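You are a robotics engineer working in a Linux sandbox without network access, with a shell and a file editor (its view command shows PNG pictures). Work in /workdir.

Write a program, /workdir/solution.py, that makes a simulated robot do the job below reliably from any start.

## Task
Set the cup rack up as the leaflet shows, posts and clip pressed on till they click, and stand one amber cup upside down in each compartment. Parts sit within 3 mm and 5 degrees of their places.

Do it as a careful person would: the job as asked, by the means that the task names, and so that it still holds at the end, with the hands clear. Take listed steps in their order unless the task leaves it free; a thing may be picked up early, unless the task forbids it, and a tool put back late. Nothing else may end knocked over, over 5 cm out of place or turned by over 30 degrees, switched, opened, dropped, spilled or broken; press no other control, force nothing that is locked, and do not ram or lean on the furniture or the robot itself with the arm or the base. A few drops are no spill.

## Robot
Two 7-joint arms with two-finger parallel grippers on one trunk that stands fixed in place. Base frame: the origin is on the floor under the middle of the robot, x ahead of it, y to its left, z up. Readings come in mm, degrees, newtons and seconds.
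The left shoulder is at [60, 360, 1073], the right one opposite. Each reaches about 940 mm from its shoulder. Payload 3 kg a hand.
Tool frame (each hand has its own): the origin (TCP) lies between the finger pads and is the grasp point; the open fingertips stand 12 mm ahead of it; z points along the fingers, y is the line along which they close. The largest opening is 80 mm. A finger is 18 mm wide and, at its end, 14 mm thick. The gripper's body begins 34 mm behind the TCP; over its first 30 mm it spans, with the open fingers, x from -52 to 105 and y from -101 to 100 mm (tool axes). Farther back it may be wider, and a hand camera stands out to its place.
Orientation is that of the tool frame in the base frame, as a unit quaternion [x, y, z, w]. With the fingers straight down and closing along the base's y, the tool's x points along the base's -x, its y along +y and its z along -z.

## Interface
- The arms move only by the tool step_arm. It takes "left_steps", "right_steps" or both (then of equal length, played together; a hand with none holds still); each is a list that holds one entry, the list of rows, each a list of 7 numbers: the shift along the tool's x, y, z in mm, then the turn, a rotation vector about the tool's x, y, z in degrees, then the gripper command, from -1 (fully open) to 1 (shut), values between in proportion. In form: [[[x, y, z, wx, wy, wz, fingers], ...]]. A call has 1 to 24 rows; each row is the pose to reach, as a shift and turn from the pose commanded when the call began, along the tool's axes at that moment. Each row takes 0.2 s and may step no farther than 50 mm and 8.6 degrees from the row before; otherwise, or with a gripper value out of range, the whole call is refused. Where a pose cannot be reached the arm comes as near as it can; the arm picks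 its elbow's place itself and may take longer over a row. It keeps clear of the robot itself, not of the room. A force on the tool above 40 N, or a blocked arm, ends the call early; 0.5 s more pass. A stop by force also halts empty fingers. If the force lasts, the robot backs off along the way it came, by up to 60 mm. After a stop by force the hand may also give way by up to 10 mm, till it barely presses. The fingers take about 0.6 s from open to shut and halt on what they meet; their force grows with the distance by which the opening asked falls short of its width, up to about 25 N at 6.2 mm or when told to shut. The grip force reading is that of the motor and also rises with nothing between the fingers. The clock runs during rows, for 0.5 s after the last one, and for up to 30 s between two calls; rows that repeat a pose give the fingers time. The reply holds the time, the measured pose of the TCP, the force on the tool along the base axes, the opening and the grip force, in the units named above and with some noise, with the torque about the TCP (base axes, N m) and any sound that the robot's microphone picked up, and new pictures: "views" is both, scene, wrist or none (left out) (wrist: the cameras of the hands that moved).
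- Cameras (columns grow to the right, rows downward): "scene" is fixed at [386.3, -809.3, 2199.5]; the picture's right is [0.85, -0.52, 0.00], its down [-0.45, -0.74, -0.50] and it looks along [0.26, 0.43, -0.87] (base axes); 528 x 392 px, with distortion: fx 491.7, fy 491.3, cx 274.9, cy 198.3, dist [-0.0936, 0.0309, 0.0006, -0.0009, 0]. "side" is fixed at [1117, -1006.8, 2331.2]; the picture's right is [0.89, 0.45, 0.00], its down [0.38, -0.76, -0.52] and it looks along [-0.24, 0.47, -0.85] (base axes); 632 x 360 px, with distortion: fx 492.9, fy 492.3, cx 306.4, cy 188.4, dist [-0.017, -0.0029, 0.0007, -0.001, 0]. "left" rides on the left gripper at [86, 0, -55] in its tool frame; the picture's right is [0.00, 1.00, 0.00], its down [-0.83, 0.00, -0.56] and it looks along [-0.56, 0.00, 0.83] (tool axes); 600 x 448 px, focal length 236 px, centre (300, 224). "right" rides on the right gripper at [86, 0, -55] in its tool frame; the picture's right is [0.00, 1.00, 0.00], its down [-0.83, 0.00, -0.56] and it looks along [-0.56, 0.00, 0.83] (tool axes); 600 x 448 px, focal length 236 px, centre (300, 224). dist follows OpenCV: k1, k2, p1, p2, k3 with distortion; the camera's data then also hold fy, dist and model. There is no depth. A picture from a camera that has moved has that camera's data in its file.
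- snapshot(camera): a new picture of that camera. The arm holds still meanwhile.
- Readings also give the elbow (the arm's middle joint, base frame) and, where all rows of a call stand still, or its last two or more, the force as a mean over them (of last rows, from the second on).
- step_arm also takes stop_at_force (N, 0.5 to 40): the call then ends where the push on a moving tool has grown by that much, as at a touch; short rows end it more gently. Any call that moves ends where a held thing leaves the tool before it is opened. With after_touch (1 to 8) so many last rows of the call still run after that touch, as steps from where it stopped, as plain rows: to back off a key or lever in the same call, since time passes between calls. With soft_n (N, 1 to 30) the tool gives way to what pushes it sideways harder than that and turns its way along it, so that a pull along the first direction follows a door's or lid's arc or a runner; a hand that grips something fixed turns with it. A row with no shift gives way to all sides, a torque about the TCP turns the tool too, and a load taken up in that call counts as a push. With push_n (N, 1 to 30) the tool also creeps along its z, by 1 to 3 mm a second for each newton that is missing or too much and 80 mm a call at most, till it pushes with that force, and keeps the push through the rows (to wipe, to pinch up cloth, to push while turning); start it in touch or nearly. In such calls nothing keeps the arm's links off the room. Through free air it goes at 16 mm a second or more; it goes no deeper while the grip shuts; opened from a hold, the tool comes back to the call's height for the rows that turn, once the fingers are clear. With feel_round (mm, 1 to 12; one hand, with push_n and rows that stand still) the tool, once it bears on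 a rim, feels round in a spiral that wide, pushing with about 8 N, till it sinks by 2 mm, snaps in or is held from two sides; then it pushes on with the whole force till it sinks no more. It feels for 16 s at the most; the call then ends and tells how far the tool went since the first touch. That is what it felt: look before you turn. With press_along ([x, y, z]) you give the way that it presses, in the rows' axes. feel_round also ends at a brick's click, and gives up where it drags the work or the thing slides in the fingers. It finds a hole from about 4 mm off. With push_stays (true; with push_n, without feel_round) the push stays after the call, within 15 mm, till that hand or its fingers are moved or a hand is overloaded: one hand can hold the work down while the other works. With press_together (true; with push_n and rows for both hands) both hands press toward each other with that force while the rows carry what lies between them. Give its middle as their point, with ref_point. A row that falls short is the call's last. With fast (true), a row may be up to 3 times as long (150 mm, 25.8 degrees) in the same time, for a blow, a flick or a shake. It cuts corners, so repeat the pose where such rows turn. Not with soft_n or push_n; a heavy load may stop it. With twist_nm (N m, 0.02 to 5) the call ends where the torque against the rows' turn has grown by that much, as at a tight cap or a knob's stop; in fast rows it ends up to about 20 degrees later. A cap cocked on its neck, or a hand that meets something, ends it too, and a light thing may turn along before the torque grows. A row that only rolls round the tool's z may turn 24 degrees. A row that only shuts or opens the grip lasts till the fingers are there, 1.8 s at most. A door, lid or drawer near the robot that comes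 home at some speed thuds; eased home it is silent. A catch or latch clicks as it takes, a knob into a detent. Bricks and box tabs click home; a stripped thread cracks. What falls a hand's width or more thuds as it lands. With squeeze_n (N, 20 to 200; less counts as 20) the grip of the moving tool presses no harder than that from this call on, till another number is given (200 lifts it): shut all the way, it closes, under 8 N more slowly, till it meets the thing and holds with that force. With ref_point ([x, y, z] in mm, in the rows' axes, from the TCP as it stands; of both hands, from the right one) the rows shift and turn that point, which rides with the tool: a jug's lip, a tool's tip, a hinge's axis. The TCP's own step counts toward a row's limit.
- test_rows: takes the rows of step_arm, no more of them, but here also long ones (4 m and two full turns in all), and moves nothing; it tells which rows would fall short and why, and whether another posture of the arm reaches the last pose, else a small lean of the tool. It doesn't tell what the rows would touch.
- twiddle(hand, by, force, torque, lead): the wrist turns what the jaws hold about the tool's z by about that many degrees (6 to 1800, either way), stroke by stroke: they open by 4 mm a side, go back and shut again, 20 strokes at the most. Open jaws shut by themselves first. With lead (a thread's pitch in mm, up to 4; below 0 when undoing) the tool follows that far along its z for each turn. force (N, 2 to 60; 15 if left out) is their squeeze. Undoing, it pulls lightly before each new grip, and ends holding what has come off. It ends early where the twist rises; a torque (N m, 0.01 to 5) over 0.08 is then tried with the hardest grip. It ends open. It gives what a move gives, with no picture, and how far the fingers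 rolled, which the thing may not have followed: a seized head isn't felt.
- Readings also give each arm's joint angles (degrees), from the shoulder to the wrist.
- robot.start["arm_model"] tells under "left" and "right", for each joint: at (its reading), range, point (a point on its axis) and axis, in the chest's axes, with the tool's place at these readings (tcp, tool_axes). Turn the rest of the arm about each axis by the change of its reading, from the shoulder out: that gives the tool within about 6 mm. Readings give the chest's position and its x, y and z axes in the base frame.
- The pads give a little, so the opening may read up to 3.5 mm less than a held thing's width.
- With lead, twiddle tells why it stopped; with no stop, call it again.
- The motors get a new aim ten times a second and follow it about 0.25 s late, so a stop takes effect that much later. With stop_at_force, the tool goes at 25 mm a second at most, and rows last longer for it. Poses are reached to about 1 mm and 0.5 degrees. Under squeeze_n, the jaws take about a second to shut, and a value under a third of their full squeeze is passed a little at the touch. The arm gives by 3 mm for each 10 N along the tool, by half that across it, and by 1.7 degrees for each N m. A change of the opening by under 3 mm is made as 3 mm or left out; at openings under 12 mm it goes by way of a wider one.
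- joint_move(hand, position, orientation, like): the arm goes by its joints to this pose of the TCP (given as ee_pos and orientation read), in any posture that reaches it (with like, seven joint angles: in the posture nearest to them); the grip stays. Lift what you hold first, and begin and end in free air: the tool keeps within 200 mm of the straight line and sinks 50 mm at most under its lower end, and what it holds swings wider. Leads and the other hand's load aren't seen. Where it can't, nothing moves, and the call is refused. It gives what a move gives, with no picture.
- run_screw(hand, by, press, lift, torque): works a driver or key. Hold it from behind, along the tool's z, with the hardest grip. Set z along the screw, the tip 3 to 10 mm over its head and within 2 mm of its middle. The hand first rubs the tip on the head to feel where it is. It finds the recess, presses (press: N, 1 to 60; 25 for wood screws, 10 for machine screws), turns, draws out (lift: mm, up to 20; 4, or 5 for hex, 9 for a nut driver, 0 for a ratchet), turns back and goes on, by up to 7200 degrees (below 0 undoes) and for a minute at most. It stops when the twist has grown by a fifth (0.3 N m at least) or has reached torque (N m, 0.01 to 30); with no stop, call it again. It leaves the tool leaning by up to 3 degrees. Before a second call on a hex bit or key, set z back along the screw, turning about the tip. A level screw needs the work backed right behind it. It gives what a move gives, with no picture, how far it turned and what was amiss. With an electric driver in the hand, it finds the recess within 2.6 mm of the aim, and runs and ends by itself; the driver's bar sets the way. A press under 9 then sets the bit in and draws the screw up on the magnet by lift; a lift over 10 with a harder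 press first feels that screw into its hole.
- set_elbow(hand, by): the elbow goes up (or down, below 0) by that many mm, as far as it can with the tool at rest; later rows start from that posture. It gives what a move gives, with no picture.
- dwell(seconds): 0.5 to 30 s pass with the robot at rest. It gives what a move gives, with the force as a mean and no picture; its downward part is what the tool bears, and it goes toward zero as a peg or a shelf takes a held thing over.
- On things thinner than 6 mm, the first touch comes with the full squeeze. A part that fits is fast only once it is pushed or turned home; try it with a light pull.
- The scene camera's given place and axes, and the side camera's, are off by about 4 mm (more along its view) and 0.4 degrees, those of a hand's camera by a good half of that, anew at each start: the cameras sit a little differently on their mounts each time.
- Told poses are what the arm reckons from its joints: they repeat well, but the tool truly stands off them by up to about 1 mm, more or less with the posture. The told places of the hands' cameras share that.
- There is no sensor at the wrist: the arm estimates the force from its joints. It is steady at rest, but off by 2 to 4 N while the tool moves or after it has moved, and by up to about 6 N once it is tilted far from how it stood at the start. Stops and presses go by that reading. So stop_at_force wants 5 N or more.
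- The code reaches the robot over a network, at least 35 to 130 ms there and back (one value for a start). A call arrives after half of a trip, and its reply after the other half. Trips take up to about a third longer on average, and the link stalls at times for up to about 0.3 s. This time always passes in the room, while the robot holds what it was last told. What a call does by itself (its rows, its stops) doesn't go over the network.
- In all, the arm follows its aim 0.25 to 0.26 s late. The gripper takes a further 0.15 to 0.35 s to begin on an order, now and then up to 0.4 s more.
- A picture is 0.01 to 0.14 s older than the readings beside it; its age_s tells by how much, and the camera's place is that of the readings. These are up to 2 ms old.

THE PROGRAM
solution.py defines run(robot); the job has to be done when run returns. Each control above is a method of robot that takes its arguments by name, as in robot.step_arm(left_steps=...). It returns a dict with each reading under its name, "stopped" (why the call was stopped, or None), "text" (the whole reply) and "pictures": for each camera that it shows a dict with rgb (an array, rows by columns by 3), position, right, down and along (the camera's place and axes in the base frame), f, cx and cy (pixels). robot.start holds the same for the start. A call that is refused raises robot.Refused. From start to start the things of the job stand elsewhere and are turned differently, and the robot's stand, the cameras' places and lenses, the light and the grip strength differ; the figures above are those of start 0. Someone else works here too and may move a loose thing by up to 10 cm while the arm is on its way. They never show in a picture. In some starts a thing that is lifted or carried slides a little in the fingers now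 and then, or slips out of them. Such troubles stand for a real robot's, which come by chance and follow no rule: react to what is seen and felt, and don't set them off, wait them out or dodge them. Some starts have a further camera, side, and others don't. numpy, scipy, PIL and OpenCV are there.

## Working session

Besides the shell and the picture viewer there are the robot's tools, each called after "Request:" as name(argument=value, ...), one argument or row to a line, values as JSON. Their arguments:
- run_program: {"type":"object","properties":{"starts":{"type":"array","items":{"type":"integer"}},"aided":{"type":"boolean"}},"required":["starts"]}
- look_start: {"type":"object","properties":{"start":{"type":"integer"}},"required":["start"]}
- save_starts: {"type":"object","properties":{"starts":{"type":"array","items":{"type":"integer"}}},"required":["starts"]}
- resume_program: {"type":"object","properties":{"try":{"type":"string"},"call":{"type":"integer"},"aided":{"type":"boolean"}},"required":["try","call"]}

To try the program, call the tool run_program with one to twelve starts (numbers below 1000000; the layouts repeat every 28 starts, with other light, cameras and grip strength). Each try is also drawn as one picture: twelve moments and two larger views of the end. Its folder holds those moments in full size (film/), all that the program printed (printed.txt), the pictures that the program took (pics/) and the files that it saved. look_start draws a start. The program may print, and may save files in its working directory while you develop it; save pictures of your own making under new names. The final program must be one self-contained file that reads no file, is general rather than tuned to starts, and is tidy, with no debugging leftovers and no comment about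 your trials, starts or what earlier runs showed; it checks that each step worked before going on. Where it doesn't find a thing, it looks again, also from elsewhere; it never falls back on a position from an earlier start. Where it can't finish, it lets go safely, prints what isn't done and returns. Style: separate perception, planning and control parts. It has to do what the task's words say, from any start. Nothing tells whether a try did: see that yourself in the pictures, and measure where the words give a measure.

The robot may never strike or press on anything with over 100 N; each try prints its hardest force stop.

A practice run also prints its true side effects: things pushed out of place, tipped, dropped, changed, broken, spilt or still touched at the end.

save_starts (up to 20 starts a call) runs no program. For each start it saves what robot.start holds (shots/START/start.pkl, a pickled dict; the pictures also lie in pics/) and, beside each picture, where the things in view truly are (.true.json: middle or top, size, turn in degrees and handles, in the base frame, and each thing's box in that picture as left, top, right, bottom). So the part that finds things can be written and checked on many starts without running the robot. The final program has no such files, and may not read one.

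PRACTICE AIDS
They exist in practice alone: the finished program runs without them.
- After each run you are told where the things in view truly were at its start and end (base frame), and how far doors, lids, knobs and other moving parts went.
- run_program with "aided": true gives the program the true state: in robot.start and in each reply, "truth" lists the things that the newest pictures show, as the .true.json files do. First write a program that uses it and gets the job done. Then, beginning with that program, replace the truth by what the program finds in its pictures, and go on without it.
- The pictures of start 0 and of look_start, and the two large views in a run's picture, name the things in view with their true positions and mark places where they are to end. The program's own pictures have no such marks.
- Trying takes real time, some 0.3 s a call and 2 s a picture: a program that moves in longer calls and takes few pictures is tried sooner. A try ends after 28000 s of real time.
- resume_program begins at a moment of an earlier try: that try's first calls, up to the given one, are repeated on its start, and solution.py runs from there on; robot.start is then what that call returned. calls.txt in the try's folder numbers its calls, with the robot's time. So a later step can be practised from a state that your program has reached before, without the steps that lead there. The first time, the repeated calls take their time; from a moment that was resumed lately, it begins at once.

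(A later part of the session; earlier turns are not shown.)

```bash
cd /workdir/dev; ls; ls src; wc -l src/*; ls ../runs | tail -20
```

```text
a.png
b.png
base.py
build.sh
devlog.py
drop.py
drop2.py
e1.py
e10.py
e11.py
e12.py
e13.py
e2.py
e3.py
e4.py
e5.py
e6.py
e7.py
e8.py
e9.py
ed.py
geo.py
lg.sh
lib.py
lt.sh
m1.png
mc.py
mock.py
montage.py
old
q.py
room.py
score.py
src
t1.py
t10.py
t11.py
t12.py
t13.py
t14.py
t15.py
t16.py
t17.py
t18.py
t19.py
t2.py
t20.py
t21.py
t3.py
t4.py
t5.py
t6.py
t7.py
t8.py
t9.py
v.py
x.py
x_raise.py
10_geometry.py
20_shapes.py
25_world.py
30_vision.py
40_finding.py
42_strays.py
45_tracking.py
60_planning.py
65_handover.py
70_arms.py
80_skills.py
90_job.py
   174 src/10_geometry.py
   162 src/20_shapes.py
   166 src/25_world.py
   246 src/30_vision.py
   115 src/40_finding.py
   151 src/42_strays.py
   152 src/45_tracking.py
   319 src/60_planning.py
   209 src/65_handover.py
   112 src/70_arms.py
   397 src/80_skills.py
   121 src/90_job.py
  2324 total
023_start111
023_start112
023_start113
024_start1
024_start11
024_start13
024_start15
024_start3
024_start5
024_start7
024_start9
025_start13
026_start13
027_start13
028_start10
028_start13
028_start2
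028_start4
028_start7
028_start8
```

```bash
cd /workdir/dev; cat src/80_skills.py src/90_job.py
```

```text
# ======================================================================================
# Control: skills
# ======================================================================================

LOOKOUTS = {name: np.array([790.0, y, TABLE_HEIGHT + 30])
            for name, y in (("left", 200), ("middle", -100), ("right", -400))}
SWINGS = ((-30, 30), (-10, 45), (-45, 10))
PROBES = ((0, 0), (0, 0), (1.3, 0), (-1.3, 0), (0, 1.3), (0, -1.3), (0, 0))
SAFE_HEIGHT = 165.0


class Worker:
    """The robot at the table, with what it knows of the things there."""

    def __init__(self, robot):
        self.arms, self.world = Arms(robot), World()
        self.setbacks, self.taken_at = 0, None

    @property
    def holder(self):
        return next((arm for arm in self.arms.values() if self.world.load(arm)), None)

    # Moving about

    def route(self, arm, goal):
        load = self.world.load(arm)
        moving = [hand_corners(max(arm.gap, arm.opening))] + [apply(part.own, part.shape.skin[::4]) for part in load]
        obstacles = obstacle_points(self.world.others(*load))
        return plan_route(arm.side, arm.pose, goal, np.vstack(moving), obstacles, self.world.level)

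    def park(self, arm):
        arm.move(*self.route(arm, parked(arm.side)), pace=40)

    def clear_way(self, arm, route):
        """Parks the other hand if it is in the way of a route."""
        if not arms_clear(arm.side, stations(arm.pose, route, 50), arm.other.pose):
            if arm.other.held_width:
                raise Trouble("the arms are in each other's way")
            self.park(arm.other)

    def unwind(self, arm):
        """Brings an arm whose joints near their ends back to an easy posture, high over the table."""
        high = shift(670, 280 * OUTWARD[arm.side], 1060) @ pointing(0)
        self.park(arm.other)
        with suppress(Trouble):
            arm.move(*self.route(arm, high))
        if arm.pose[2, 3] > self.world.level + 240:
            arm.change_posture(high)

    def go(self, arm, goal):
        """Takes a hand to a pose over everything on the table."""
        if arm.wound and not self.holder:
            with suppress(Trouble):
                self.unwind(arm)
        route = self.route(arm, goal)
        self.clear_way(arm, route)
        arm.move(*route, pace=24 if arm.held_width else 40)

    def look_from(self, arm, tool):
        self.stand_by(arm, tool)
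        return arm.look()

    def stand_by(self, arm, tool):
        """Takes a hand to a pose with its fingers, if they are empty, out of its camera's way."""
        opening = arm.opening if arm.held_width else WIDE_OPEN
        if max(apart(arm.pose, tool)) > 3 or opening != arm.opening:
            arm.opening = opening
            self.go(arm, tool)

    # Finding things

    def overviews(self, arm, near):
        tools = plan_overviews(arm.side, near, self.world.level, SWINGS[self.setbacks % len(SWINGS)])
        if not tools:
            raise Trouble(f"the {arm.side} hand gets no view")
        return [self.look_from(arm, tool) for tool in tools]

    def calibrate(self, arm, near):
        """Finds the rack with one hand's camera, and from it that camera's errors."""
        views = self.overviews(arm, near)
        mount, gains = shift_of_mount(views) @ arm.mount, white_gains(views[0], self.world.level)
        for view in views:
            view.correct(mount, gains)
        rack, fit = find_level_thing(views, alone(RACK), self.world.level)
        if not confirmed(views, RACK, rack, fit, ()):
            raise Trouble("the rack is not in sight")
        error, rack = calibrate_mount(views, upright(*rack[:3, 3], yaw_of(rack)))
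        arm.mount, arm.gains = error @ mount, gains
        return rack

    def survey(self):
        """Finds the rack, the cups, and the tray with the parts in its stands."""
        world, left, right = self.world, self.arms["left"], self.arms["right"]
        world.rack, world.parts = None, []
        rack = self.calibrate(right, LOOKOUTS["middle"])
        cup_views = self.overviews(right, LOOKOUTS["right"])
        again = self.calibrate(left, rack[:3, 3] + 30 * UP)
        world.level, world.rack = (rack[2, 3] + again[2, 3]) / 2, Thing(RACK, again)
        views = self.overviews(left, LOOKOUTS["left"])
        tray, fit = find_level_thing(views, alone(TRAY) + TRAY_STANDS, world.level, world.others())
        if not confirmed(views, TRAY, tray, fit, world.others()):
            raise Trouble("the tray is not in sight")
        world.tray = Thing(TRAY, tray)
        world.parts += [Thing(shape, own, world.tray) for shape, own in TRAY_STANDS]
        find_standing_parts(world, cup_views, CUP)

    def review_carrier(self, arm, carrier):
        views = self.overviews(arm, carrier.pose[:3, 3] + 30 * UP)
        if not find_carrier(self.world, views, carrier):
            raise Trouble(f"the {carrier.shape.name} is not in sight")
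        return views

    def review(self, otherwise):
        """Looks over the table anew; with a part in the hand, only at the rack.

        A missing part may be found standing from afar. A divider, which can lie along its stand, counts as found
        only after both hands have looked at it from near. With `otherwise`, it is the other way round.
        """
        world, left, right = self.world, self.arms["left"], self.arms["right"]
        if self.holder:
            self.review_carrier(self.holder, world.rack)
            return
        all_views = []
        for arm, carrier in ((right, world.rack), (left, world.tray), (right, None)):
            views = self.review_carrier(arm, carrier) if carrier else self.overviews(arm, LOOKOUTS["right"])
            forget_missing(world, views)
            for shape in world.missing():
                if (shape in DIVIDERS) == otherwise:
                    find_standing_parts(world, views, shape)
            all_views += views
        for shape in world.missing():
            while shape in world.missing() and self.seek(shape, all_views):
                pass

    def seek(self, shape, views):
        """Looks closely with both hands where the views hint at a part that lies about. Returns whether it is found."""
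        world = self.world
        for hint in StraySearch(views, shape, world.level, world.others()).hints():
            near = shape.middle_at(hint)
            close = [self.look_from(arm, tool) for arm in self.arms.values()
                     for tool in plan_close_views(arm.side, near, world.level, SWINGS[self.setbacks % len(SWINGS)])]
            align_views(world, close, near)
            place = StraySearch(close, shape, world.level, world.others()).find(hint)
            if place is not None:
                world.add(shape, world.settled(shape, place))
                return True
        return False

    def back_off(self):
        """After a setback: raises the hands, with the fingers off everything but a part that they still hold."""
        self.setbacks += 1
        for arm in self.arms.values():
            load = self.world.load(arm)
            if load:
                arm.open(0.0)
            if load and arm.gap > 1.5:
                arm.held_width = arm.gap
            elif not arm.opening:
                self.world.parts = [part for part in self.world.parts if part not in load]
                arm.open(arm.gap + 12)
        for arm in self.arms.from_above():
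            height = self.world.level + SAFE_HEIGHT - arm.pose[2, 3]
            if height > 5:
                self.clear_way(arm, [shift(z=height) @ arm.pose])
                arm.rise(height, pace=12)

    def withdraw(self):
        self.back_off()
        for arm in self.arms.from_above():
            if not arm.held_width:
                self.park(arm)

    # Taking

    def lower_fingers(self, arm, tool, further=0.0):
        if arm.feel(backed_off(tool, 28), backed_off(tool, -further)) > further + 3:
            raise Trouble("the fingers met something on their way down")

    def take(self, transfer):
        """Shuts the fingers on a thing, after a last look from just above it."""
        arm, thing = self.arms[transfer.side], transfer.thing
        grasp = inverse(thing.pose) @ transfer.take
        arm.opening = transfer.grasp.opening
        self.clear_way(arm, [shift(z=80) @ transfer.take, shift(z=80) @ transfer.leave, transfer.leave])
        self.go(arm, backed_off(transfer.take, 50))
        if not track_before_taking(self.world, [arm.look()], thing):
            raise Trouble(f"the {thing.shape.name} is not where it was")
        self.lower_fingers(arm, thing.pose @ grasp, further=overreach(thing))
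        arm.grip(transfer.grasp.width)
        return arm

    def drag(self, arm, carrier, goal):
        """Slides the rack or the tray, which the hand has taken, over the table."""
        arm.move(goal @ inverse(self.world.levelled(carrier)) @ arm.pose, pace=8)
        carrier.put(goal)
        self.release(arm)
        if not track_carrier(self.world, [arm.look()], carrier):
            raise Trouble(f"the {carrier.shape.name} did not follow the hand")

    def push(self, carrier, target):
        plan = plan_push(self.world, carrier, target)
        if not plan:
            raise Trouble(f"there is no room to push the {carrier.shape.name}")
        arm, planned_for = self.arms[plan[0]], carrier.pose
        self.clear_way(arm, [*plan[1:], shift(z=90) @ plan[-1]])
        if not track_carrier(self.world, [self.look_from(arm, shift(z=70) @ plan[1])], carrier):
            raise Trouble(f"the {carrier.shape.name} is not where it was")
        before, touch, after = (shift(*(carrier.pose - planned_for)[:2, 3]) @ tool for tool in plan[1:])
        self.lower_fingers(arm, before)
        arm.feel(after, force=25)
        carrier.put(shift(*(arm.pose - touch)[:2, 3]) @ carrier.pose)
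        back = before @ inverse(touch) @ arm.pose
        arm.move(back, shift(z=90) @ back, pace=15)
        if not track_carrier(self.world, [arm.look()], carrier):
            raise Trouble(f"the {carrier.shape.name} did not follow the hand")

    def lift_aslant(self, arm, divider, own):
        """Lifts a divider that lies aslant by its edges. It may stand up between the fingers; returns its pose."""
        width, arm.held_width = arm.gap, None
        for _ in range(2):
            arm.play([shift(z=height) @ arm.pose for height in (3, 7, 11, 15, 20)])
        standing = arm.gap < DIVIDER_HEIGHT / 2
        arm.grip(divider.shape.width if standing else width)
        return stood_up(divider, arm.pose[2, 3] - 17) if standing else arm.pose @ own

    def make_room(self, carrier, place):
        if place[0, 3] > carrier.pose[0, 3]:
            self.push(carrier, place[:3, 3])
        elif transfer := plan_drag(self.world, carrier, place):
            self.drag(self.take(transfer), carrier, place)

    def fetch(self, seats):
        """Picks up a part for one of some like seats. If need be, the rack or the tray is slid for that."""
        world, shape = self.world, seats[0].shape
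        transfer = plan_fetch(world, seats)
        if not transfer and (aside := plan_making_room(world, seats)):
            self.make_room(*aside)
            transfer = plan_fetch(world, seats)
        if not transfer:
            raise Trouble(f"no {shape.name} is in sight and within reach")
        part = transfer.thing
        try:
            arm = self.take(transfer)
            place = arm.pose @ turn(*transfer.grasp.skew) @ inverse(arm.pose) @ part.pose
            if lies_aslant(part) and arm.gap > DIVIDER_HEIGHT / 2:
                place = self.lift_aslant(arm, part, inverse(arm.pose) @ place)
        except Trouble:
            world.parts.remove(part)
            world.failed_takes.append(transfer.take)
            raise
        self.taken_at = arm.pose if tilt_of(part.pose) < 6 else None
        part.put_in_hand(place, arm)
        arm.rise(25, pace=6)

    def hand_over(self, handover):
        """Passes the held part to the other hand, unless a look shows that it lies otherwise than planned."""
        giver, taker = self.holder, self.holder.other
        part, = self.world.load(giver)
        taker.opening = handover.grasp.opening
        self.park(taker)
        self.go(giver, handover.give)
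        taker.move(*self.route(taker, handover.take @ shift(z=-150)), handover.take @ shift(z=-60))
        planned_for = part.pose
        try:
            if not track_passed(self.world, [giver.look(), taker.look()], part):
                raise Trouble(f"the {part.shape.name} is not seen in the hand")
            if apart(part.pose, planned_for)[1] < 12:
                tool = part.pose @ handover.grasp.tool
                if taker.feel(tool @ shift(z=-35), tool) > 3:
                    raise Trouble("the fingers met something on their way to the other hand")
                taker.grip(handover.grasp.width)
                part.put_in_hand(part.pose, taker)
                self.taken_at = None
        finally:
            free = part.carrier.other
            free.open(max(free.opening, free.gap + 12))
            free.move(free.pose @ shift(z=-40), free.pose @ shift(z=-130), pace=15)
            self.park(free)

    def release(self, arm):
        arm.open(arm.gap + 11)
        arm.move(backed_off(arm.pose, 60), pace=15)

    def put_down(self):
        """Sets the held part down where its hand took it, or else on a free spot."""
        arm = self.holder
        part, = self.world.load(arm)
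        tool = plan_laying_down(self.world, arm.side, part) if self.taken_at is None else self.taken_at
        self.go(arm, shift(z=40) @ tool)
        arm.feel(shift(z=-4) @ tool)
        self.world.parts.remove(part)
        self.release(arm)

    # Seating

    def both_views(self, arm):
        views = [arm.look(), arm.other.look()]
        if not track_together(self.world, *views, self.world.rack):
            raise Trouble("the rack is not where it was")
        return views

    def insert(self, arm, part, seat):
        """Lines the held part up over its seat, as both cameras see it, and lowers it in, if need be a little aside."""
        overrun, slack, misses = 4.0, seat.depth / 2 if part.shape in PUSH_FITS else 3.5, 0
        for _ in PROBES:
            if not track_held(self.world, self.both_views(arm), part):
                self.put_down()
                raise Trouble(f"the {part.shape.name} is not seen in the hand")
            goal = self.world.goal(seat) @ shift(*PROBES[misses])
            tool = nearest_like(part.shape, goal, part.pose) @ inverse(part.own)
            entry = shift(z=seat.depth) @ tool
            distance, angle = apart(arm.pose, shift(z=10) @ entry)
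            if distance > 5 or angle > 3:
                arm.move(shift(z=20) @ entry, shift(z=10) @ entry, pace=6)
            elif arm.feel(shift(z=14) @ entry, entry, shift(z=-overrun) @ tool) < overrun + slack:
                return
            else:
                arm.rise(entry[2, 3] + 10 - arm.pose[2, 3], pace=6)
                misses += 1
        raise Trouble(f"the {part.shape.name} does not go in")

    def press(self, arm, clicks):
        """Presses straight down, harder and harder, till a new click is heard, and eases off again."""
        start, ordered = arm.pose[2, 3], 0.0
        while self.arms.clicks == clicks and arm.force[2] < 31 and start - arm.pose[2, 3] < 10 and ordered < 30:
            step = 6.0 if arm.force[2] < 12 else 2.5
            if arm.play([shift(z=-step * share) @ arm.pose for share in (0.3, 0.6, 1, 1)]):
                return
            ordered += step
        if ordered:
            arm.play([shift(z=ordered - (start - arm.pose[2, 3])) @ arm.pose] * 3)

    def press_home(self, part):
        """Presses with the fingertips on a part that sits in its place but has not clicked."""
        plan = plan_press(self.world, part)
        if not plan:
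            raise Trouble(f"there is no room to press the {part.shape.name}")
        arm, touch = self.arms[plan[0]], inverse(part.pose) @ plan[1]
        arm.opening, clicks = 0.0, self.arms.clicks
        self.go(arm, shift(z=45) @ part.pose @ touch)
        if not track_carrier(self.world, [arm.look()], self.world.rack):
            raise Trouble("the rack is not where it was")
        arm.feel(shift(z=15) @ part.pose @ touch, shift(z=-6) @ part.pose @ touch)
        self.press(arm, clicks)
        arm.rise(60, pace=15)
        part.clicked = self.arms.clicks > clicks
        if not part.clicked:
            raise Trouble("none was heard")

    def let_go(self, arm, part, seat):
        """Leaves a part in its seat. Returns whether it is seen afterwards."""
        part.put(nearest_like(part.shape, self.world.goal(seat), part.pose), self.world.rack, seat)
        self.release(arm)
        return track_seated(self.world, self.both_views(arm), part)

    def centre(self, arm, cup, grasp):
        """Takes a cup again and moves it to the middle of its compartment."""
        way = (self.world.goal(cup.seat) - cup.pose)[:2, 3]
        self.lower_fingers(arm, cup.pose @ grasp)
        arm.grip(cup.shape.width)
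        arm.feel(shift(z=3) @ arm.pose, shift(*way, 3) @ arm.pose, shift(*way, -1) @ arm.pose, pace=2)

    def fill(self, seat, tool):
        """Brings the held part to its seat and checks that it sits there."""
        world, arm, watcher = self.world, self.holder, self.holder.other
        part, = world.load(arm)
        self.go(arm, shift(z=seat.depth + 10) @ tool)
        self.stand_by(watcher, plan_watch(world, watcher.side, watcher.pose, arm.pose, arm.gap, part.shape, part.pose))
        clicks = self.arms.clicks
        self.insert(arm, part, seat)
        if part.shape in PUSH_FITS:
            self.press(arm, clicks)
        part.clicked = part.shape in PUSH_FITS and self.arms.clicks > clicks
        grasp = inverse(part.own)
        seen = self.let_go(arm, part, seat)
        if seen and part.shape is CUP and seat.holds(part.own, slack=3) and not seat.holds(part.own, slack=-0.5):
            self.centre(arm, part, grasp)
            seen = self.let_go(arm, part, seat)
        if part.clicked:
            part.own = seat.place
        elif not (seen and seat.holds(part.own)):
            part.seat = None
            raise Trouble(f"the {part.shape.name} does not sit right")

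    def inspect(self):
        """Checks from both sides that the cups still stand in the middles of their compartments."""
        world = self.world
        doubtful = [part for part in world.load(world.rack) if part.shape is CUP and part.seat]
        for arm in self.arms.values():
            if doubtful:
                views = self.review_carrier(arm, world.rack)
                doubtful = [cup for cup in doubtful
                            if not (track_resting(world, views, cup) and cup.seat.holds(cup.own, slack=0.6))]
        for cup in doubtful:
            cup.seat = None


# ======================================================================================
# The job
# ======================================================================================

RACK_WORKPLACE = (695.0, -122.0)
TRAY_WORK_DEPTH = 720.0
MOST_SETBACKS, MOST_TRIES = 6, 20


class Job:
    """Works through the leaflet, choosing each step from what is known of the table at that time."""

    def __init__(self, robot):
        self.worker = Worker(robot)
        self.world = self.worker.world
        self.tries, self.setbacks = Counter(), Counter()
        self.homes, self.inspected = {}, False

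    def worth_trying(self, words):
        return self.tries[words] < MOST_TRIES and self.setbacks[words] < MOST_SETBACKS

    def inspect(self):
        self.worker.inspect()
        self.inspected = not self.world.open_seats()

    def draw_near(self, transfer, goal):
        home = self.world.levelled(transfer.thing)
        if self.worker.holder:
            self.worker.park(self.worker.holder)
        arm = self.worker.take(transfer)
        self.homes.setdefault(transfer.thing, home)
        self.worker.drag(arm, transfer.thing, goal)

    def slide_back(self, carrier):
        home = pose(self.homes[carrier][:3, 3], self.world.levelled(carrier)[:3, :3])
        transfer = carrier.shape is TRAY and plan_drag(self.world, carrier, home)
        if transfer:
            self.worker.drag(self.worker.take(transfer), carrier, home)
        else:
            self.worker.push(carrier, home[:3, 3])

    def drawing_near(self, carrier):
        """The step, if one is needed, that slides the rack or the tray to where the hands reach all of it."""
        place = self.world.levelled(carrier)
        if carrier.shape is RACK:
            goal = upright(*RACK_WORKPLACE, self.world.level)
        else:
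            goal = place @ shift(min(0, TRAY_WORK_DEPTH - place[0, 3]) / place[0, 0])
        distance, angle = apart(place, goal)
        if (distance > 10 or angle > 4) and (transfer := plan_drag(self.world, carrier, goal)):
            yield f"drawing the {carrier.shape.name} near", partial(self.draw_near, transfer, goal)

    def sliding_back(self, carrier):
        if carrier in self.homes and apart(carrier.pose, self.homes[carrier])[0] > 22:
            yield f"sliding the {carrier.shape.name} back", partial(self.slide_back, carrier)

    def handling(self, arm, due):
        """The steps for a part that is in a hand."""
        worker, world = self.worker, self.world
        part, = world.load(arm)
        seats = [seat for seat in due if seat.shape is part.shape and not world.blocked(seat)]
        for seat in [] if world.rack_overhangs() else seats:
            if (tool := plan_delivery(world, arm.side, part, part.own, world.goal(seat))) is not None:
                yield seat.name, partial(worker.fill, seat, tool)
        yield from self.drawing_near(world.rack)
        useful = useful_grasps(world, part, [world.goal(seat) for seat in seats])
        held = Grasp(inverse(part.own), arm.gap)
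        for margin, twice in ((FAIR_MARGIN, False), (LEAST_MARGIN, True)):
            if handover := plan_handover(world, part, arm.side, held, useful, margin, twice):
                yield seats[0].name, partial(worker.hand_over, handover)
        yield "putting the held part down", worker.put_down

    def steps(self):
        """The steps that are due, the most urgent first, as (words, action)."""
        worker, world = self.worker, self.world
        if not world.tray:
            yield "finding the rack and the tray", worker.survey
            return
        seats = world.open_seats()
        due = [seat for seat in seats if seat.shape is seats[0].shape and self.worth_trying(seat.name)]
        if worker.holder:
            yield from self.handling(worker.holder, due)
            return
        for part in world.parts:
            if part.seat and part.shape in PUSH_FITS and not part.clicked:
                yield f"the click of the {part.seat.name}", partial(worker.press_home, part)
        if due and not world.rack_overhangs():
            yield from self.drawing_near(world.rack)
        yield from (self.drawing_near if due and due[0].shape in DIVIDERS else self.sliding_back)(world.tray)
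        if due:
            yield due[0].name, partial(worker.fetch, due)
        if not seats and not self.inspected:
            yield "the last check of the cups", self.inspect
        yield from self.sliding_back(world.rack)

    def attempt(self, words, action):
        self.tries[words] += 1
        try:
            action()
        except Trouble as trouble:
            print(f"{words}: {trouble}")
            self.setbacks[words] += 1
            return False
        return True

    def recover(self, words):
        self.worker.back_off()
        if self.world.tray:
            self.worker.review(otherwise=self.setbacks[words] in (3, 5))

    def work(self):
        while step := next((step for step in self.steps() if self.worth_trying(step[0])), None):
            if not self.attempt(*step):
                any(self.attempt("looking again", partial(self.recover, step[0])) for _ in SWINGS)
        any(self.attempt("withdrawing the hands", self.worker.withdraw) for _ in range(MOST_SETBACKS))
        left = dict.fromkeys([words for words, _ in self.steps()] + [seat.name for seat in self.world.open_seats()])
        print("Not done: " + "; ".join(left) if left else "The rack is set up and filled.")


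def run(robot):
    Job(robot).work()
```

```bash
cd /workdir/dev; cat src/25_world.py src/45_tracking.py src/70_arms.py
```

```text
# ======================================================================================
# What is known of the table
# ======================================================================================

TABLE_HEIGHT = 740.0
TABLE_EDGE = 585.0
WORK_AREA = ((560.0, 1040.0), (-700.0, 500.0))


@dataclass(eq=False)
class Seat:
    """A place in the rack, given in the rack's frame."""
    name: str
    shape: Shape
    place: np.ndarray

    @property
    def depth(self):
        return RACK_HEIGHT - self.place[2, 3]

    def holds(self, own, slack=0.0):
        """Whether a part with this pose in the rack sits here. Slots and sockets guide dividers and posts."""
        error = inverse(nearest_like(self.shape, self.place, own)) @ own
        play = 2.2 if self.shape in (CUP, CLIP) else 4.0
        return np.hypot(*error[:2, 3]) < play + slack and abs(error[2, 3]) < 4 + slack and tilt_of(error) < 4 + slack


def leaflet_seats():
    """The places in the order of the leaflet's steps."""
    depths, sides = {1: "far", 0: "middle", -1: "near"}, {1: "left", 0: "middle", -1: "right"}
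    seats = [Seat(f"{depths[i]} long divider", LONG_DIVIDER, upright(i * CELL[0] / 2, 0, RACK_FLOOR))
             for i in (1, -1)]
    seats += [Seat(f"{sides[j]} short divider", SHORT_DIVIDER, upright(0, j * CELL[1] / 2, RACK_FLOOR, 90))
              for j in (-1, 1)]
    seats += [Seat(f"{depths[i]} {sides[j]} post", POST, upright(i * SOCKET[0], j * SOCKET[1], RACK_HEIGHT - POST_PEG))
              for i, j in ((1, -1), (1, 1), (-1, 1), (-1, -1))]
    seats.append(Seat("clip", CLIP, upright(RACK_WALL / 2 - RACK_HALF[0], 0, RACK_HEIGHT - CLIP_LEGS)))
    seats += [Seat(f"{depths[i]} {sides[j]} cup", CUP, upright(i * (CELL[0] + 0.4), j * (CELL[1] + 0.4), RACK_FLOOR))
              for i in (1, 0, -1) for j in (1, 0, -1)]
    return seats


def nearest_like(shape, goal, place):
    """Of the poses in which a shape looks as it does at the goal, the one nearest to a place."""
    spin = yaw_of(inverse(goal) @ place)
    return goal @ turn(z=spin if shape.rounds else 180 * round(spin / 180))


SEATS = leaflet_seats()
TRAY_STANDS = ([(LONG_DIVIDER, shift(x, 0, TRAY_HEIGHT)) for x in FORK_ROWS[:2]]
               + [(SHORT_DIVIDER, shift(x, 0, TRAY_HEIGHT)) for x in FORK_ROWS[2:]]
               + [(POST, shift(FRONT_ROW, y, TRAY_HEIGHT)) for y in RINGS]
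               + [(CLIP, shift(FRONT_ROW, RIB, TRAY_HEIGHT))])


@dataclass(eq=False)
class Thing:
    """A thing whose pose `own` is given on its carrier (rack, tray or hand), or else in the base frame."""
    shape: Shape
    own: np.ndarray
    carrier: object = None
    seat: Seat = None
    clicked: bool = False

    @property
    def pose(self):
        return self.own if self.carrier is None else self.carrier.pose @ self.own

    @property
    def middle(self):
        return self.shape.middle_at(self.pose)

    def put(self, place, carrier=None, seat=None):
        self.own = place if carrier is None else inverse(carrier.pose) @ place
        self.carrier, self.seat = carrier, seat

    def put_in_hand(self, place, hand):
        """The fingers bring what they shut on to their middle."""
        self.put(place, hand)
        self.own = shift(y=-self.shape.middle_at(self.own)[1]) @ self.own


@dataclass
class World:
    level: float = TABLE_HEIGHT
    rack: Thing = None
    tray: Thing = None
    parts: list = field(default_factory=list)
    failed_takes: list = field(default_factory=list)

    def things(self):
        return [thing for thing in (self.rack, self.tray, *self.parts) if thing]

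    def load(self, carrier):
        return [part for part in self.parts if part.carrier is carrier]

    def members(self, carrier, without=()):
        return alone(carrier.shape) + [(part.shape, part.own) for part in self.load(carrier) if part not in without]

    def others(self, *without):
        return [(thing.shape, thing.pose) for thing in self.things() if thing not in without]

    def loose(self, shape):
        return [part for part in self.parts if part.shape is shape and not part.seat]

    def open_seats(self):
        return [seat for seat in SEATS if not any(part.seat is seat for part in self.parts)]

    def missing(self):
        """The shapes of which fewer parts are known than the rack takes."""
        return list(Counter(seat.shape for seat in SEATS) - Counter(part.shape for part in self.parts))

    def goal(self, seat):
        return self.rack.pose @ seat.place

    def blocked(self, seat):
        """Whether a loose part lies in or over a seat."""
        loose = [part for part in self.load(self.rack) if not part.seat]
        skins = [apply(inverse(seat.place) @ part.own, part.shape.skin) for part in loose]
        return any(clearance(seat.shape.solids, skin * [1, 1, 0] + 20 * UP) < 0 for skin in skins)

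    def rack_overhangs(self):
        return self.rack.pose[0, 3] - RACK_HALF[0] < TABLE_EDGE - 40

    def imagined(self, carrier, place):
        """The table as it would be with the rack or the tray elsewhere."""
        swap = {carrier: Thing(carrier.shape, place)}
        return replace(self, rack=swap.get(self.rack, self.rack), tray=swap.get(self.tray, self.tray),
                       parts=[replace(part, carrier=swap.get(part.carrier, part.carrier)) for part in self.parts])

    def busy_sides(self):
        return {part.carrier.side for part in self.parts if part.carrier not in (None, self.rack, self.tray)}

    def floor_of(self, part):
        """How far down the fingers may go round a part; a cup is on or near its mat."""
        heights = {self.tray: TRAY_HEIGHT, self.rack: RACK_FLOOR}
        return self.level + heights.get(part.carrier, MAT_HEIGHT if part.shape is CUP else 0)

    def levelled(self, carrier):
        return upright(*carrier.pose[:2, 3], self.level, yaw_of(carrier.pose))

    def free_stands(self, shape):
        """The stands in the tray that no known part is in."""
        taken = [part.own for part in self.load(self.tray) if part.shape is shape]
        return [own for kind, own in TRAY_STANDS if kind is shape and all(apart(own, other)[0] > 20 for other in taken)]

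    def carrier_under(self, point):
        return next((carrier for carrier, half in ((self.rack, RACK_HALF), (self.tray, TRAY_HALF))
                     if np.all(np.abs(apply(inverse(carrier.pose), point)[:2]) < half)), None)

    def settled(self, shape, place):
        """The pose of a part, raised out of the table or the tray if it was seen a little too low."""
        skin = apply(place, shape.skin)
        on_tray = np.all(np.abs(apply(inverse(self.tray.pose), skin)[:, :2]) + 6 < TRAY_HALF, axis=1)
        floor = np.where(on_tray, max(self.level, self.tray.pose[2, 3]) + TRAY_HEIGHT, self.level)
        return shift(z=np.clip(np.max(floor - skin[:, 2]), 0, 4)) @ place

    def add(self, shape, place):
        """Takes note of a part, with the carrier that it stands on and the seat that it sits in."""
        part = Thing(shape, place)
        part.put(place, self.carrier_under(part.middle))
        if part.carrier is self.rack:
            part.seat = next((seat for seat in self.open_seats() if seat.shape is shape and seat.holds(part.own)), None)
        self.parts.append(part)


# ======================================================================================
# Perception: keeping what is known up to date
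# ======================================================================================

LEAST_SUPPORT, CLEAR_SUPPORT = 0.17, 0.42


def confirmed(views, shape, place, fit, others, least_colour=0.4):
    """Whether both the edges and the colour of a shape are seen where a fit has put it."""
    share, seen = colour_share(views, shape, place, others)
    return fit.support > LEAST_SUPPORT and seen > 0.1 and share > least_colour


def sight_carrier(world, views, carrier, least_colour):
    """Where the views show the rack or the tray, close to its known place; None if it is not there.

    Clear edges make up for the colour that glare takes from it.
    """
    others = world.others(carrier, *world.load(carrier))
    guess = upright(*carrier.pose[:2, 3], world.level, yaw_of(carrier.pose))
    place, fit = fit_pose(views, world.members(carrier), guess, ON_LEVEL, (9, 9, 0, 0, 0, 3), others)
    if fit.support > CLEAR_SUPPORT:
        least_colour /= 2
    return place if confirmed(views, carrier.shape, place, fit, world.others(carrier), least_colour) else None


def track_carrier(world, views, carrier, least_colour=0.4):
    place = sight_carrier(world, views, carrier, least_colour)
    if place is not None:
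        carrier.put(place)
    return place is not None


def find_carrier(world, views, carrier):
    """Looks for the rack or the tray all over the work area."""
    others = world.others(carrier, *world.load(carrier))
    place, fit = find_level_thing(views, world.members(carrier), world.level, others, carrier.pose)
    found = confirmed(views, carrier.shape, place, fit, others + placed_at(place, world.members(carrier)[1:]))
    if found:
        carrier.put(place)
    return found


def track_together(world, main, second, carrier):
    """Tracks a carrier in the main view, and moves the second view so that the two agree on it."""
    first, again = (sight_carrier(world, [view], carrier, 0.1) for view in (main, second))
    if first is None or again is None or apart(first, again)[0] > 7:
        return False
    carrier.put(first)
    second.displace(first @ inverse(again))
    return True


def align_views(world, views, near):
    """Moves the views so that they agree on the rack or the tray, whichever is nearer to a point."""
    carrier = min((world.rack, world.tray), key=lambda thing: np.linalg.norm(thing.middle - near))
    for view in views:
        seen = sight_carrier(world, [view], carrier, 0.1)
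        if seen is not None and apart(seen, carrier.pose)[0] < 7:
            view.displace(carrier.pose @ inverse(seen))


def likeliest(results):
    """The best (pose, fit) of some (likelihood, pose, fit)."""
    return max(results, key=lambda result: result[0] * result[2].support)[1:]


def refit_lengthwise(views, shape, place, fit, others):
    """A divider's long edges fit as well where it is shifted along itself, so such shifts are tried, too."""
    results = [(1.0, place, fit)]
    for guess in (place @ shift(y=y) for y in range(-80, 81, 20)):
        found = fit_pose(views, alone(shape), guess, (1, 8, 8, 5, 0.5, 0.5), (0, 11, 16, 9, 0, 0), others)
        results.append((0.82 * min(1, found[1].edges / max(fit.edges, 1)), *found))
    return likeliest(results)


def track_part(world, views, part, searches, pivot=None, lengthwise=False):
    """Updates a part's pose by the best of some searches (likelihood, spread, spans). Returns whether it is seen."""
    others = world.others(part)
    place, fit = likeliest([(likelihood, *fit_pose(views, alone(part.shape), part.pose, spread, spans, others, pivot))
                            for likelihood, spread, spans in searches])
    if lengthwise:
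        place, fit = refit_lengthwise(views, part.shape, place, fit, others)
    seen = confirmed(views, part.shape, place, fit, others)
    if seen:
        part.put(place, part.carrier, part.seat)
    return seen


def track_resting(world, views, part):
    """A part at rest can have been shifted on the level."""
    spread, pivot = (2, 2, 0.5, 0.05, 0.05, 1), upright(*part.middle, yaw_of(part.pose))
    searches = [(1.0, spread, (5, 5, 0, 0, 0, 0)), (0.85, spread, (10, 14, 0, 0, 0, 0))]
    return track_part(world, views, part, searches, pivot)


def track_seated(world, views, part):
    return track_part(world, views, part, [(1.0, (3, 3, 1, 0.05, 0.05, 0.5), (5, 5, 0, 0, 0, 0)),
                                           (0.8, (3, 3, 3, 2, 2, 2), (8, 12, 10, 0, 0, 0))])


def track_held(world, views, part):
    """Between the pads, a part can slide along them and turn about their closing line."""
    slid, turned = (1.5, 0.8, 4, 0.1, 0.05, 0.1), (4, 1, 4, 1, 5, 1)
    searches = [(1.0, slid, (3, 1.5, 3, 0, 0, 0)), (0.95, slid, (14, 0, 14, 0, 0, 0)),
                (0.8 if part.shape.glossy else 0.92, turned, (3, 1.5, 3, 0, 4, 0)),
                (0.8, turned, (14, 0, 14, 0, 14, 0))]
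    seen = track_part(world, views, part, searches, part.carrier.pose, lengthwise=part.shape in DIVIDERS)
    return seen and clearance(part.shape.solids, inverse(part.own)[None, :3, 3]) < 12


def track_passed(world, views, part):
    """A part that was picked up as it lay may also be the other way round."""
    others = world.others(part)
    place, fit = fit_free(views, part.shape, part.pose, others)
    seen = confirmed(views, part.shape, place, fit, others)
    if seen:
        part.put(nearest_like(part.shape, place, part.pose), part.carrier)
    return seen


def track_before_taking(world, views, thing):
    """Updates a thing and what carries it. Returns whether it is still there."""
    if thing.shape in (RACK, TRAY):
        return track_carrier(world, views, thing, least_colour=0.72)
    if thing.carrier:
        track_carrier(world, views, thing.carrier)
    return track_resting(world, views, thing)


def forget_missing(world, views):
    """Drops the loose parts whose places the views show well, but without them."""
    for part in list(world.parts):
        close = min(np.linalg.norm(view.eye - part.pose[:3, 3]) for view in views) < 430
        if close and not part.seat and colour_share(views, part.shape, part.pose, world.others(part))[1] > 0.4:
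            if not track_resting(world, views, part):
                world.parts.remove(part)


def find_standing_parts(world, views, shape):
    """Adds the parts of a shape that stand in the views and are not known yet. The tray's colour passes for a cup's."""
    if shape is CUP:
        for place in find_standing_cups(views, world.level, world.others()):
            if world.carrier_under(place[:3, 3]) is not world.tray:
                world.add(CUP, place)
        return
    for own in world.free_stands(shape):
        part = Thing(shape, own, world.tray)
        if track_resting(world, views, part):
            world.add(shape, part.pose)


# ======================================================================================
# Control: the arms
# ======================================================================================

MAX_ROWS = 24
EASY_POSTURE, MOST_TWISTS = [0, 20, 0, 100, 0, 60, 0], (100, 125, 150)


class Trouble(Exception):
    """A step did not go as planned."""


class Arm:
    """One arm with its hand and camera, and their newest readings. `pose` is that of the tool."""

    def __init__(self, arms, side):
        self.arms, self.side = arms, side
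        self.mount, self.gains = np.eye(4), np.ones(3)
        self.read(arms.robot.start)
        self.opening, self.held_width = self.gap, None

    def read(self, reply):
        rotation = Rotation.from_quat(reply[f"{self.side}_orientation"]).as_matrix()
        self.pose = pose(reply[f"{self.side}_ee_pos"], rotation)
        self.gap = reply[f"{self.side}_finger_gap"]
        self.force = np.array(reply[f"{self.side}_wrist_force"])
        self.wound = bool(np.any(np.abs(reply[f"{self.side}_joint angles"][0:6:2]) > MOST_TWISTS))

    @property
    def other(self):
        return self.arms[OTHER[self.side]]

    def play(self, path, **options):
        """Runs through up to MAX_ROWS tool poses. Returns why it stopped early, or None."""
        fingers = float(np.clip(1 - 2 * self.opening / WIDE_OPEN, -1, 1))
        rows = [[*as_step(inverse(self.pose) @ tool).tolist(), fingers] for tool in path]
        stopped = self.arms.call("step_arm", **{f"{self.side}_steps": [rows]}, **options)["stopped"]
        for arm in self.arms.values():
            if arm.held_width and (arm.gap < arm.held_width - 2 or arm is self and "left the tool" in (stopped or "")):
                arm.held_width = None
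                raise Trouble(f"the load slipped in the {arm.side} hand")
        return stopped

    def rows(self, waypoints, pace):
        """Tool poses at most `pace` apart that ease from waypoint to waypoint, in pieces of one call each."""
        path = []
        for first, second in zip([self.pose, *waypoints], waypoints):
            distance, angle = apart(first, second)
            ease_in = [] if path else [0.4]
            speeds = ease_in + [1.0] * int(np.ceil(max(distance / pace, angle / 7.5) - sum(ease_in) - 0.4)) + [0.4]
            path += [between(first, second, share) for share in np.cumsum(speeds) / sum(speeds)]
        return np.array_split(np.array(path), -(-len(path) // MAX_ROWS))

    def move(self, *waypoints, pace=30.0, **options):
        """Goes straight from waypoint to waypoint, expecting nothing in the way."""
        for piece in self.rows(waypoints, pace):
            stopped = self.play(piece, **options)
            distance, angle = apart(self.pose, piece[-1])
            if stopped or distance > 15 or angle > 5:
                raise Trouble(stopped or f"the {self.side} arm fell short")

    def rise(self, height, **options):
        self.move(shift(z=height) @ self.pose, **options)

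    def feel(self, *waypoints, force=8.0, pace=5.0):
        """Goes slowly through the waypoints till it touches. Returns how far above the last one it ends."""
        for piece in self.rows(waypoints, pace):
            if self.play(piece, stop_at_force=force):
                break
        return self.pose[2, 3] - waypoints[-1][2, 3]

    def change_posture(self, tool):
        self.arms.call("joint_move", hand=self.side, position=tool[:3, 3].tolist(), like=EASY_POSTURE,
                       orientation=Rotation.from_matrix(tool[:3, :3]).as_quat().tolist())

    def open(self, opening):
        self.opening, self.held_width = min(opening, WIDE_OPEN), None
        self.play([self.pose] * 3)

    def grip(self, width):
        self.open(0.0)
        if not max(width - 4, 1.5) < self.gap < width + 3:
            raise Trouble(f"the fingers shut to {self.gap:.0f} mm instead of {width:.0f} mm")
        self.held_width = self.gap

    def look(self):
        picture = self.arms.robot.snapshot(camera=self.side)["pictures"][self.side]
        hands = {arm.side: (arm.pose, arm.gap) for arm in self.arms.values()}
        return View(picture, self.side, hands, self.mount, self.gains)


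class Arms(dict):
    """Both arms by their sides, and the number of clicks heard so far."""

    def __init__(self, robot):
        self.robot, self.clicks = robot, 0
        super().__init__({side: Arm(self, side) for side in SHOULDERS})

    def from_above(self):
        return sorted(self.values(), key=lambda arm: -arm.pose[2, 3])

    def call(self, control, **arguments):
        try:
            reply = getattr(self.robot, control)(**arguments)
        except self.robot.Refused as refusal:
            raise Trouble(str(refusal)) from refusal
        for arm in self.values():
            arm.read(reply)
        self.clicks += any(sound in str(reply.get("heard")) for sound in ("snap", "click"))
        return reply
```

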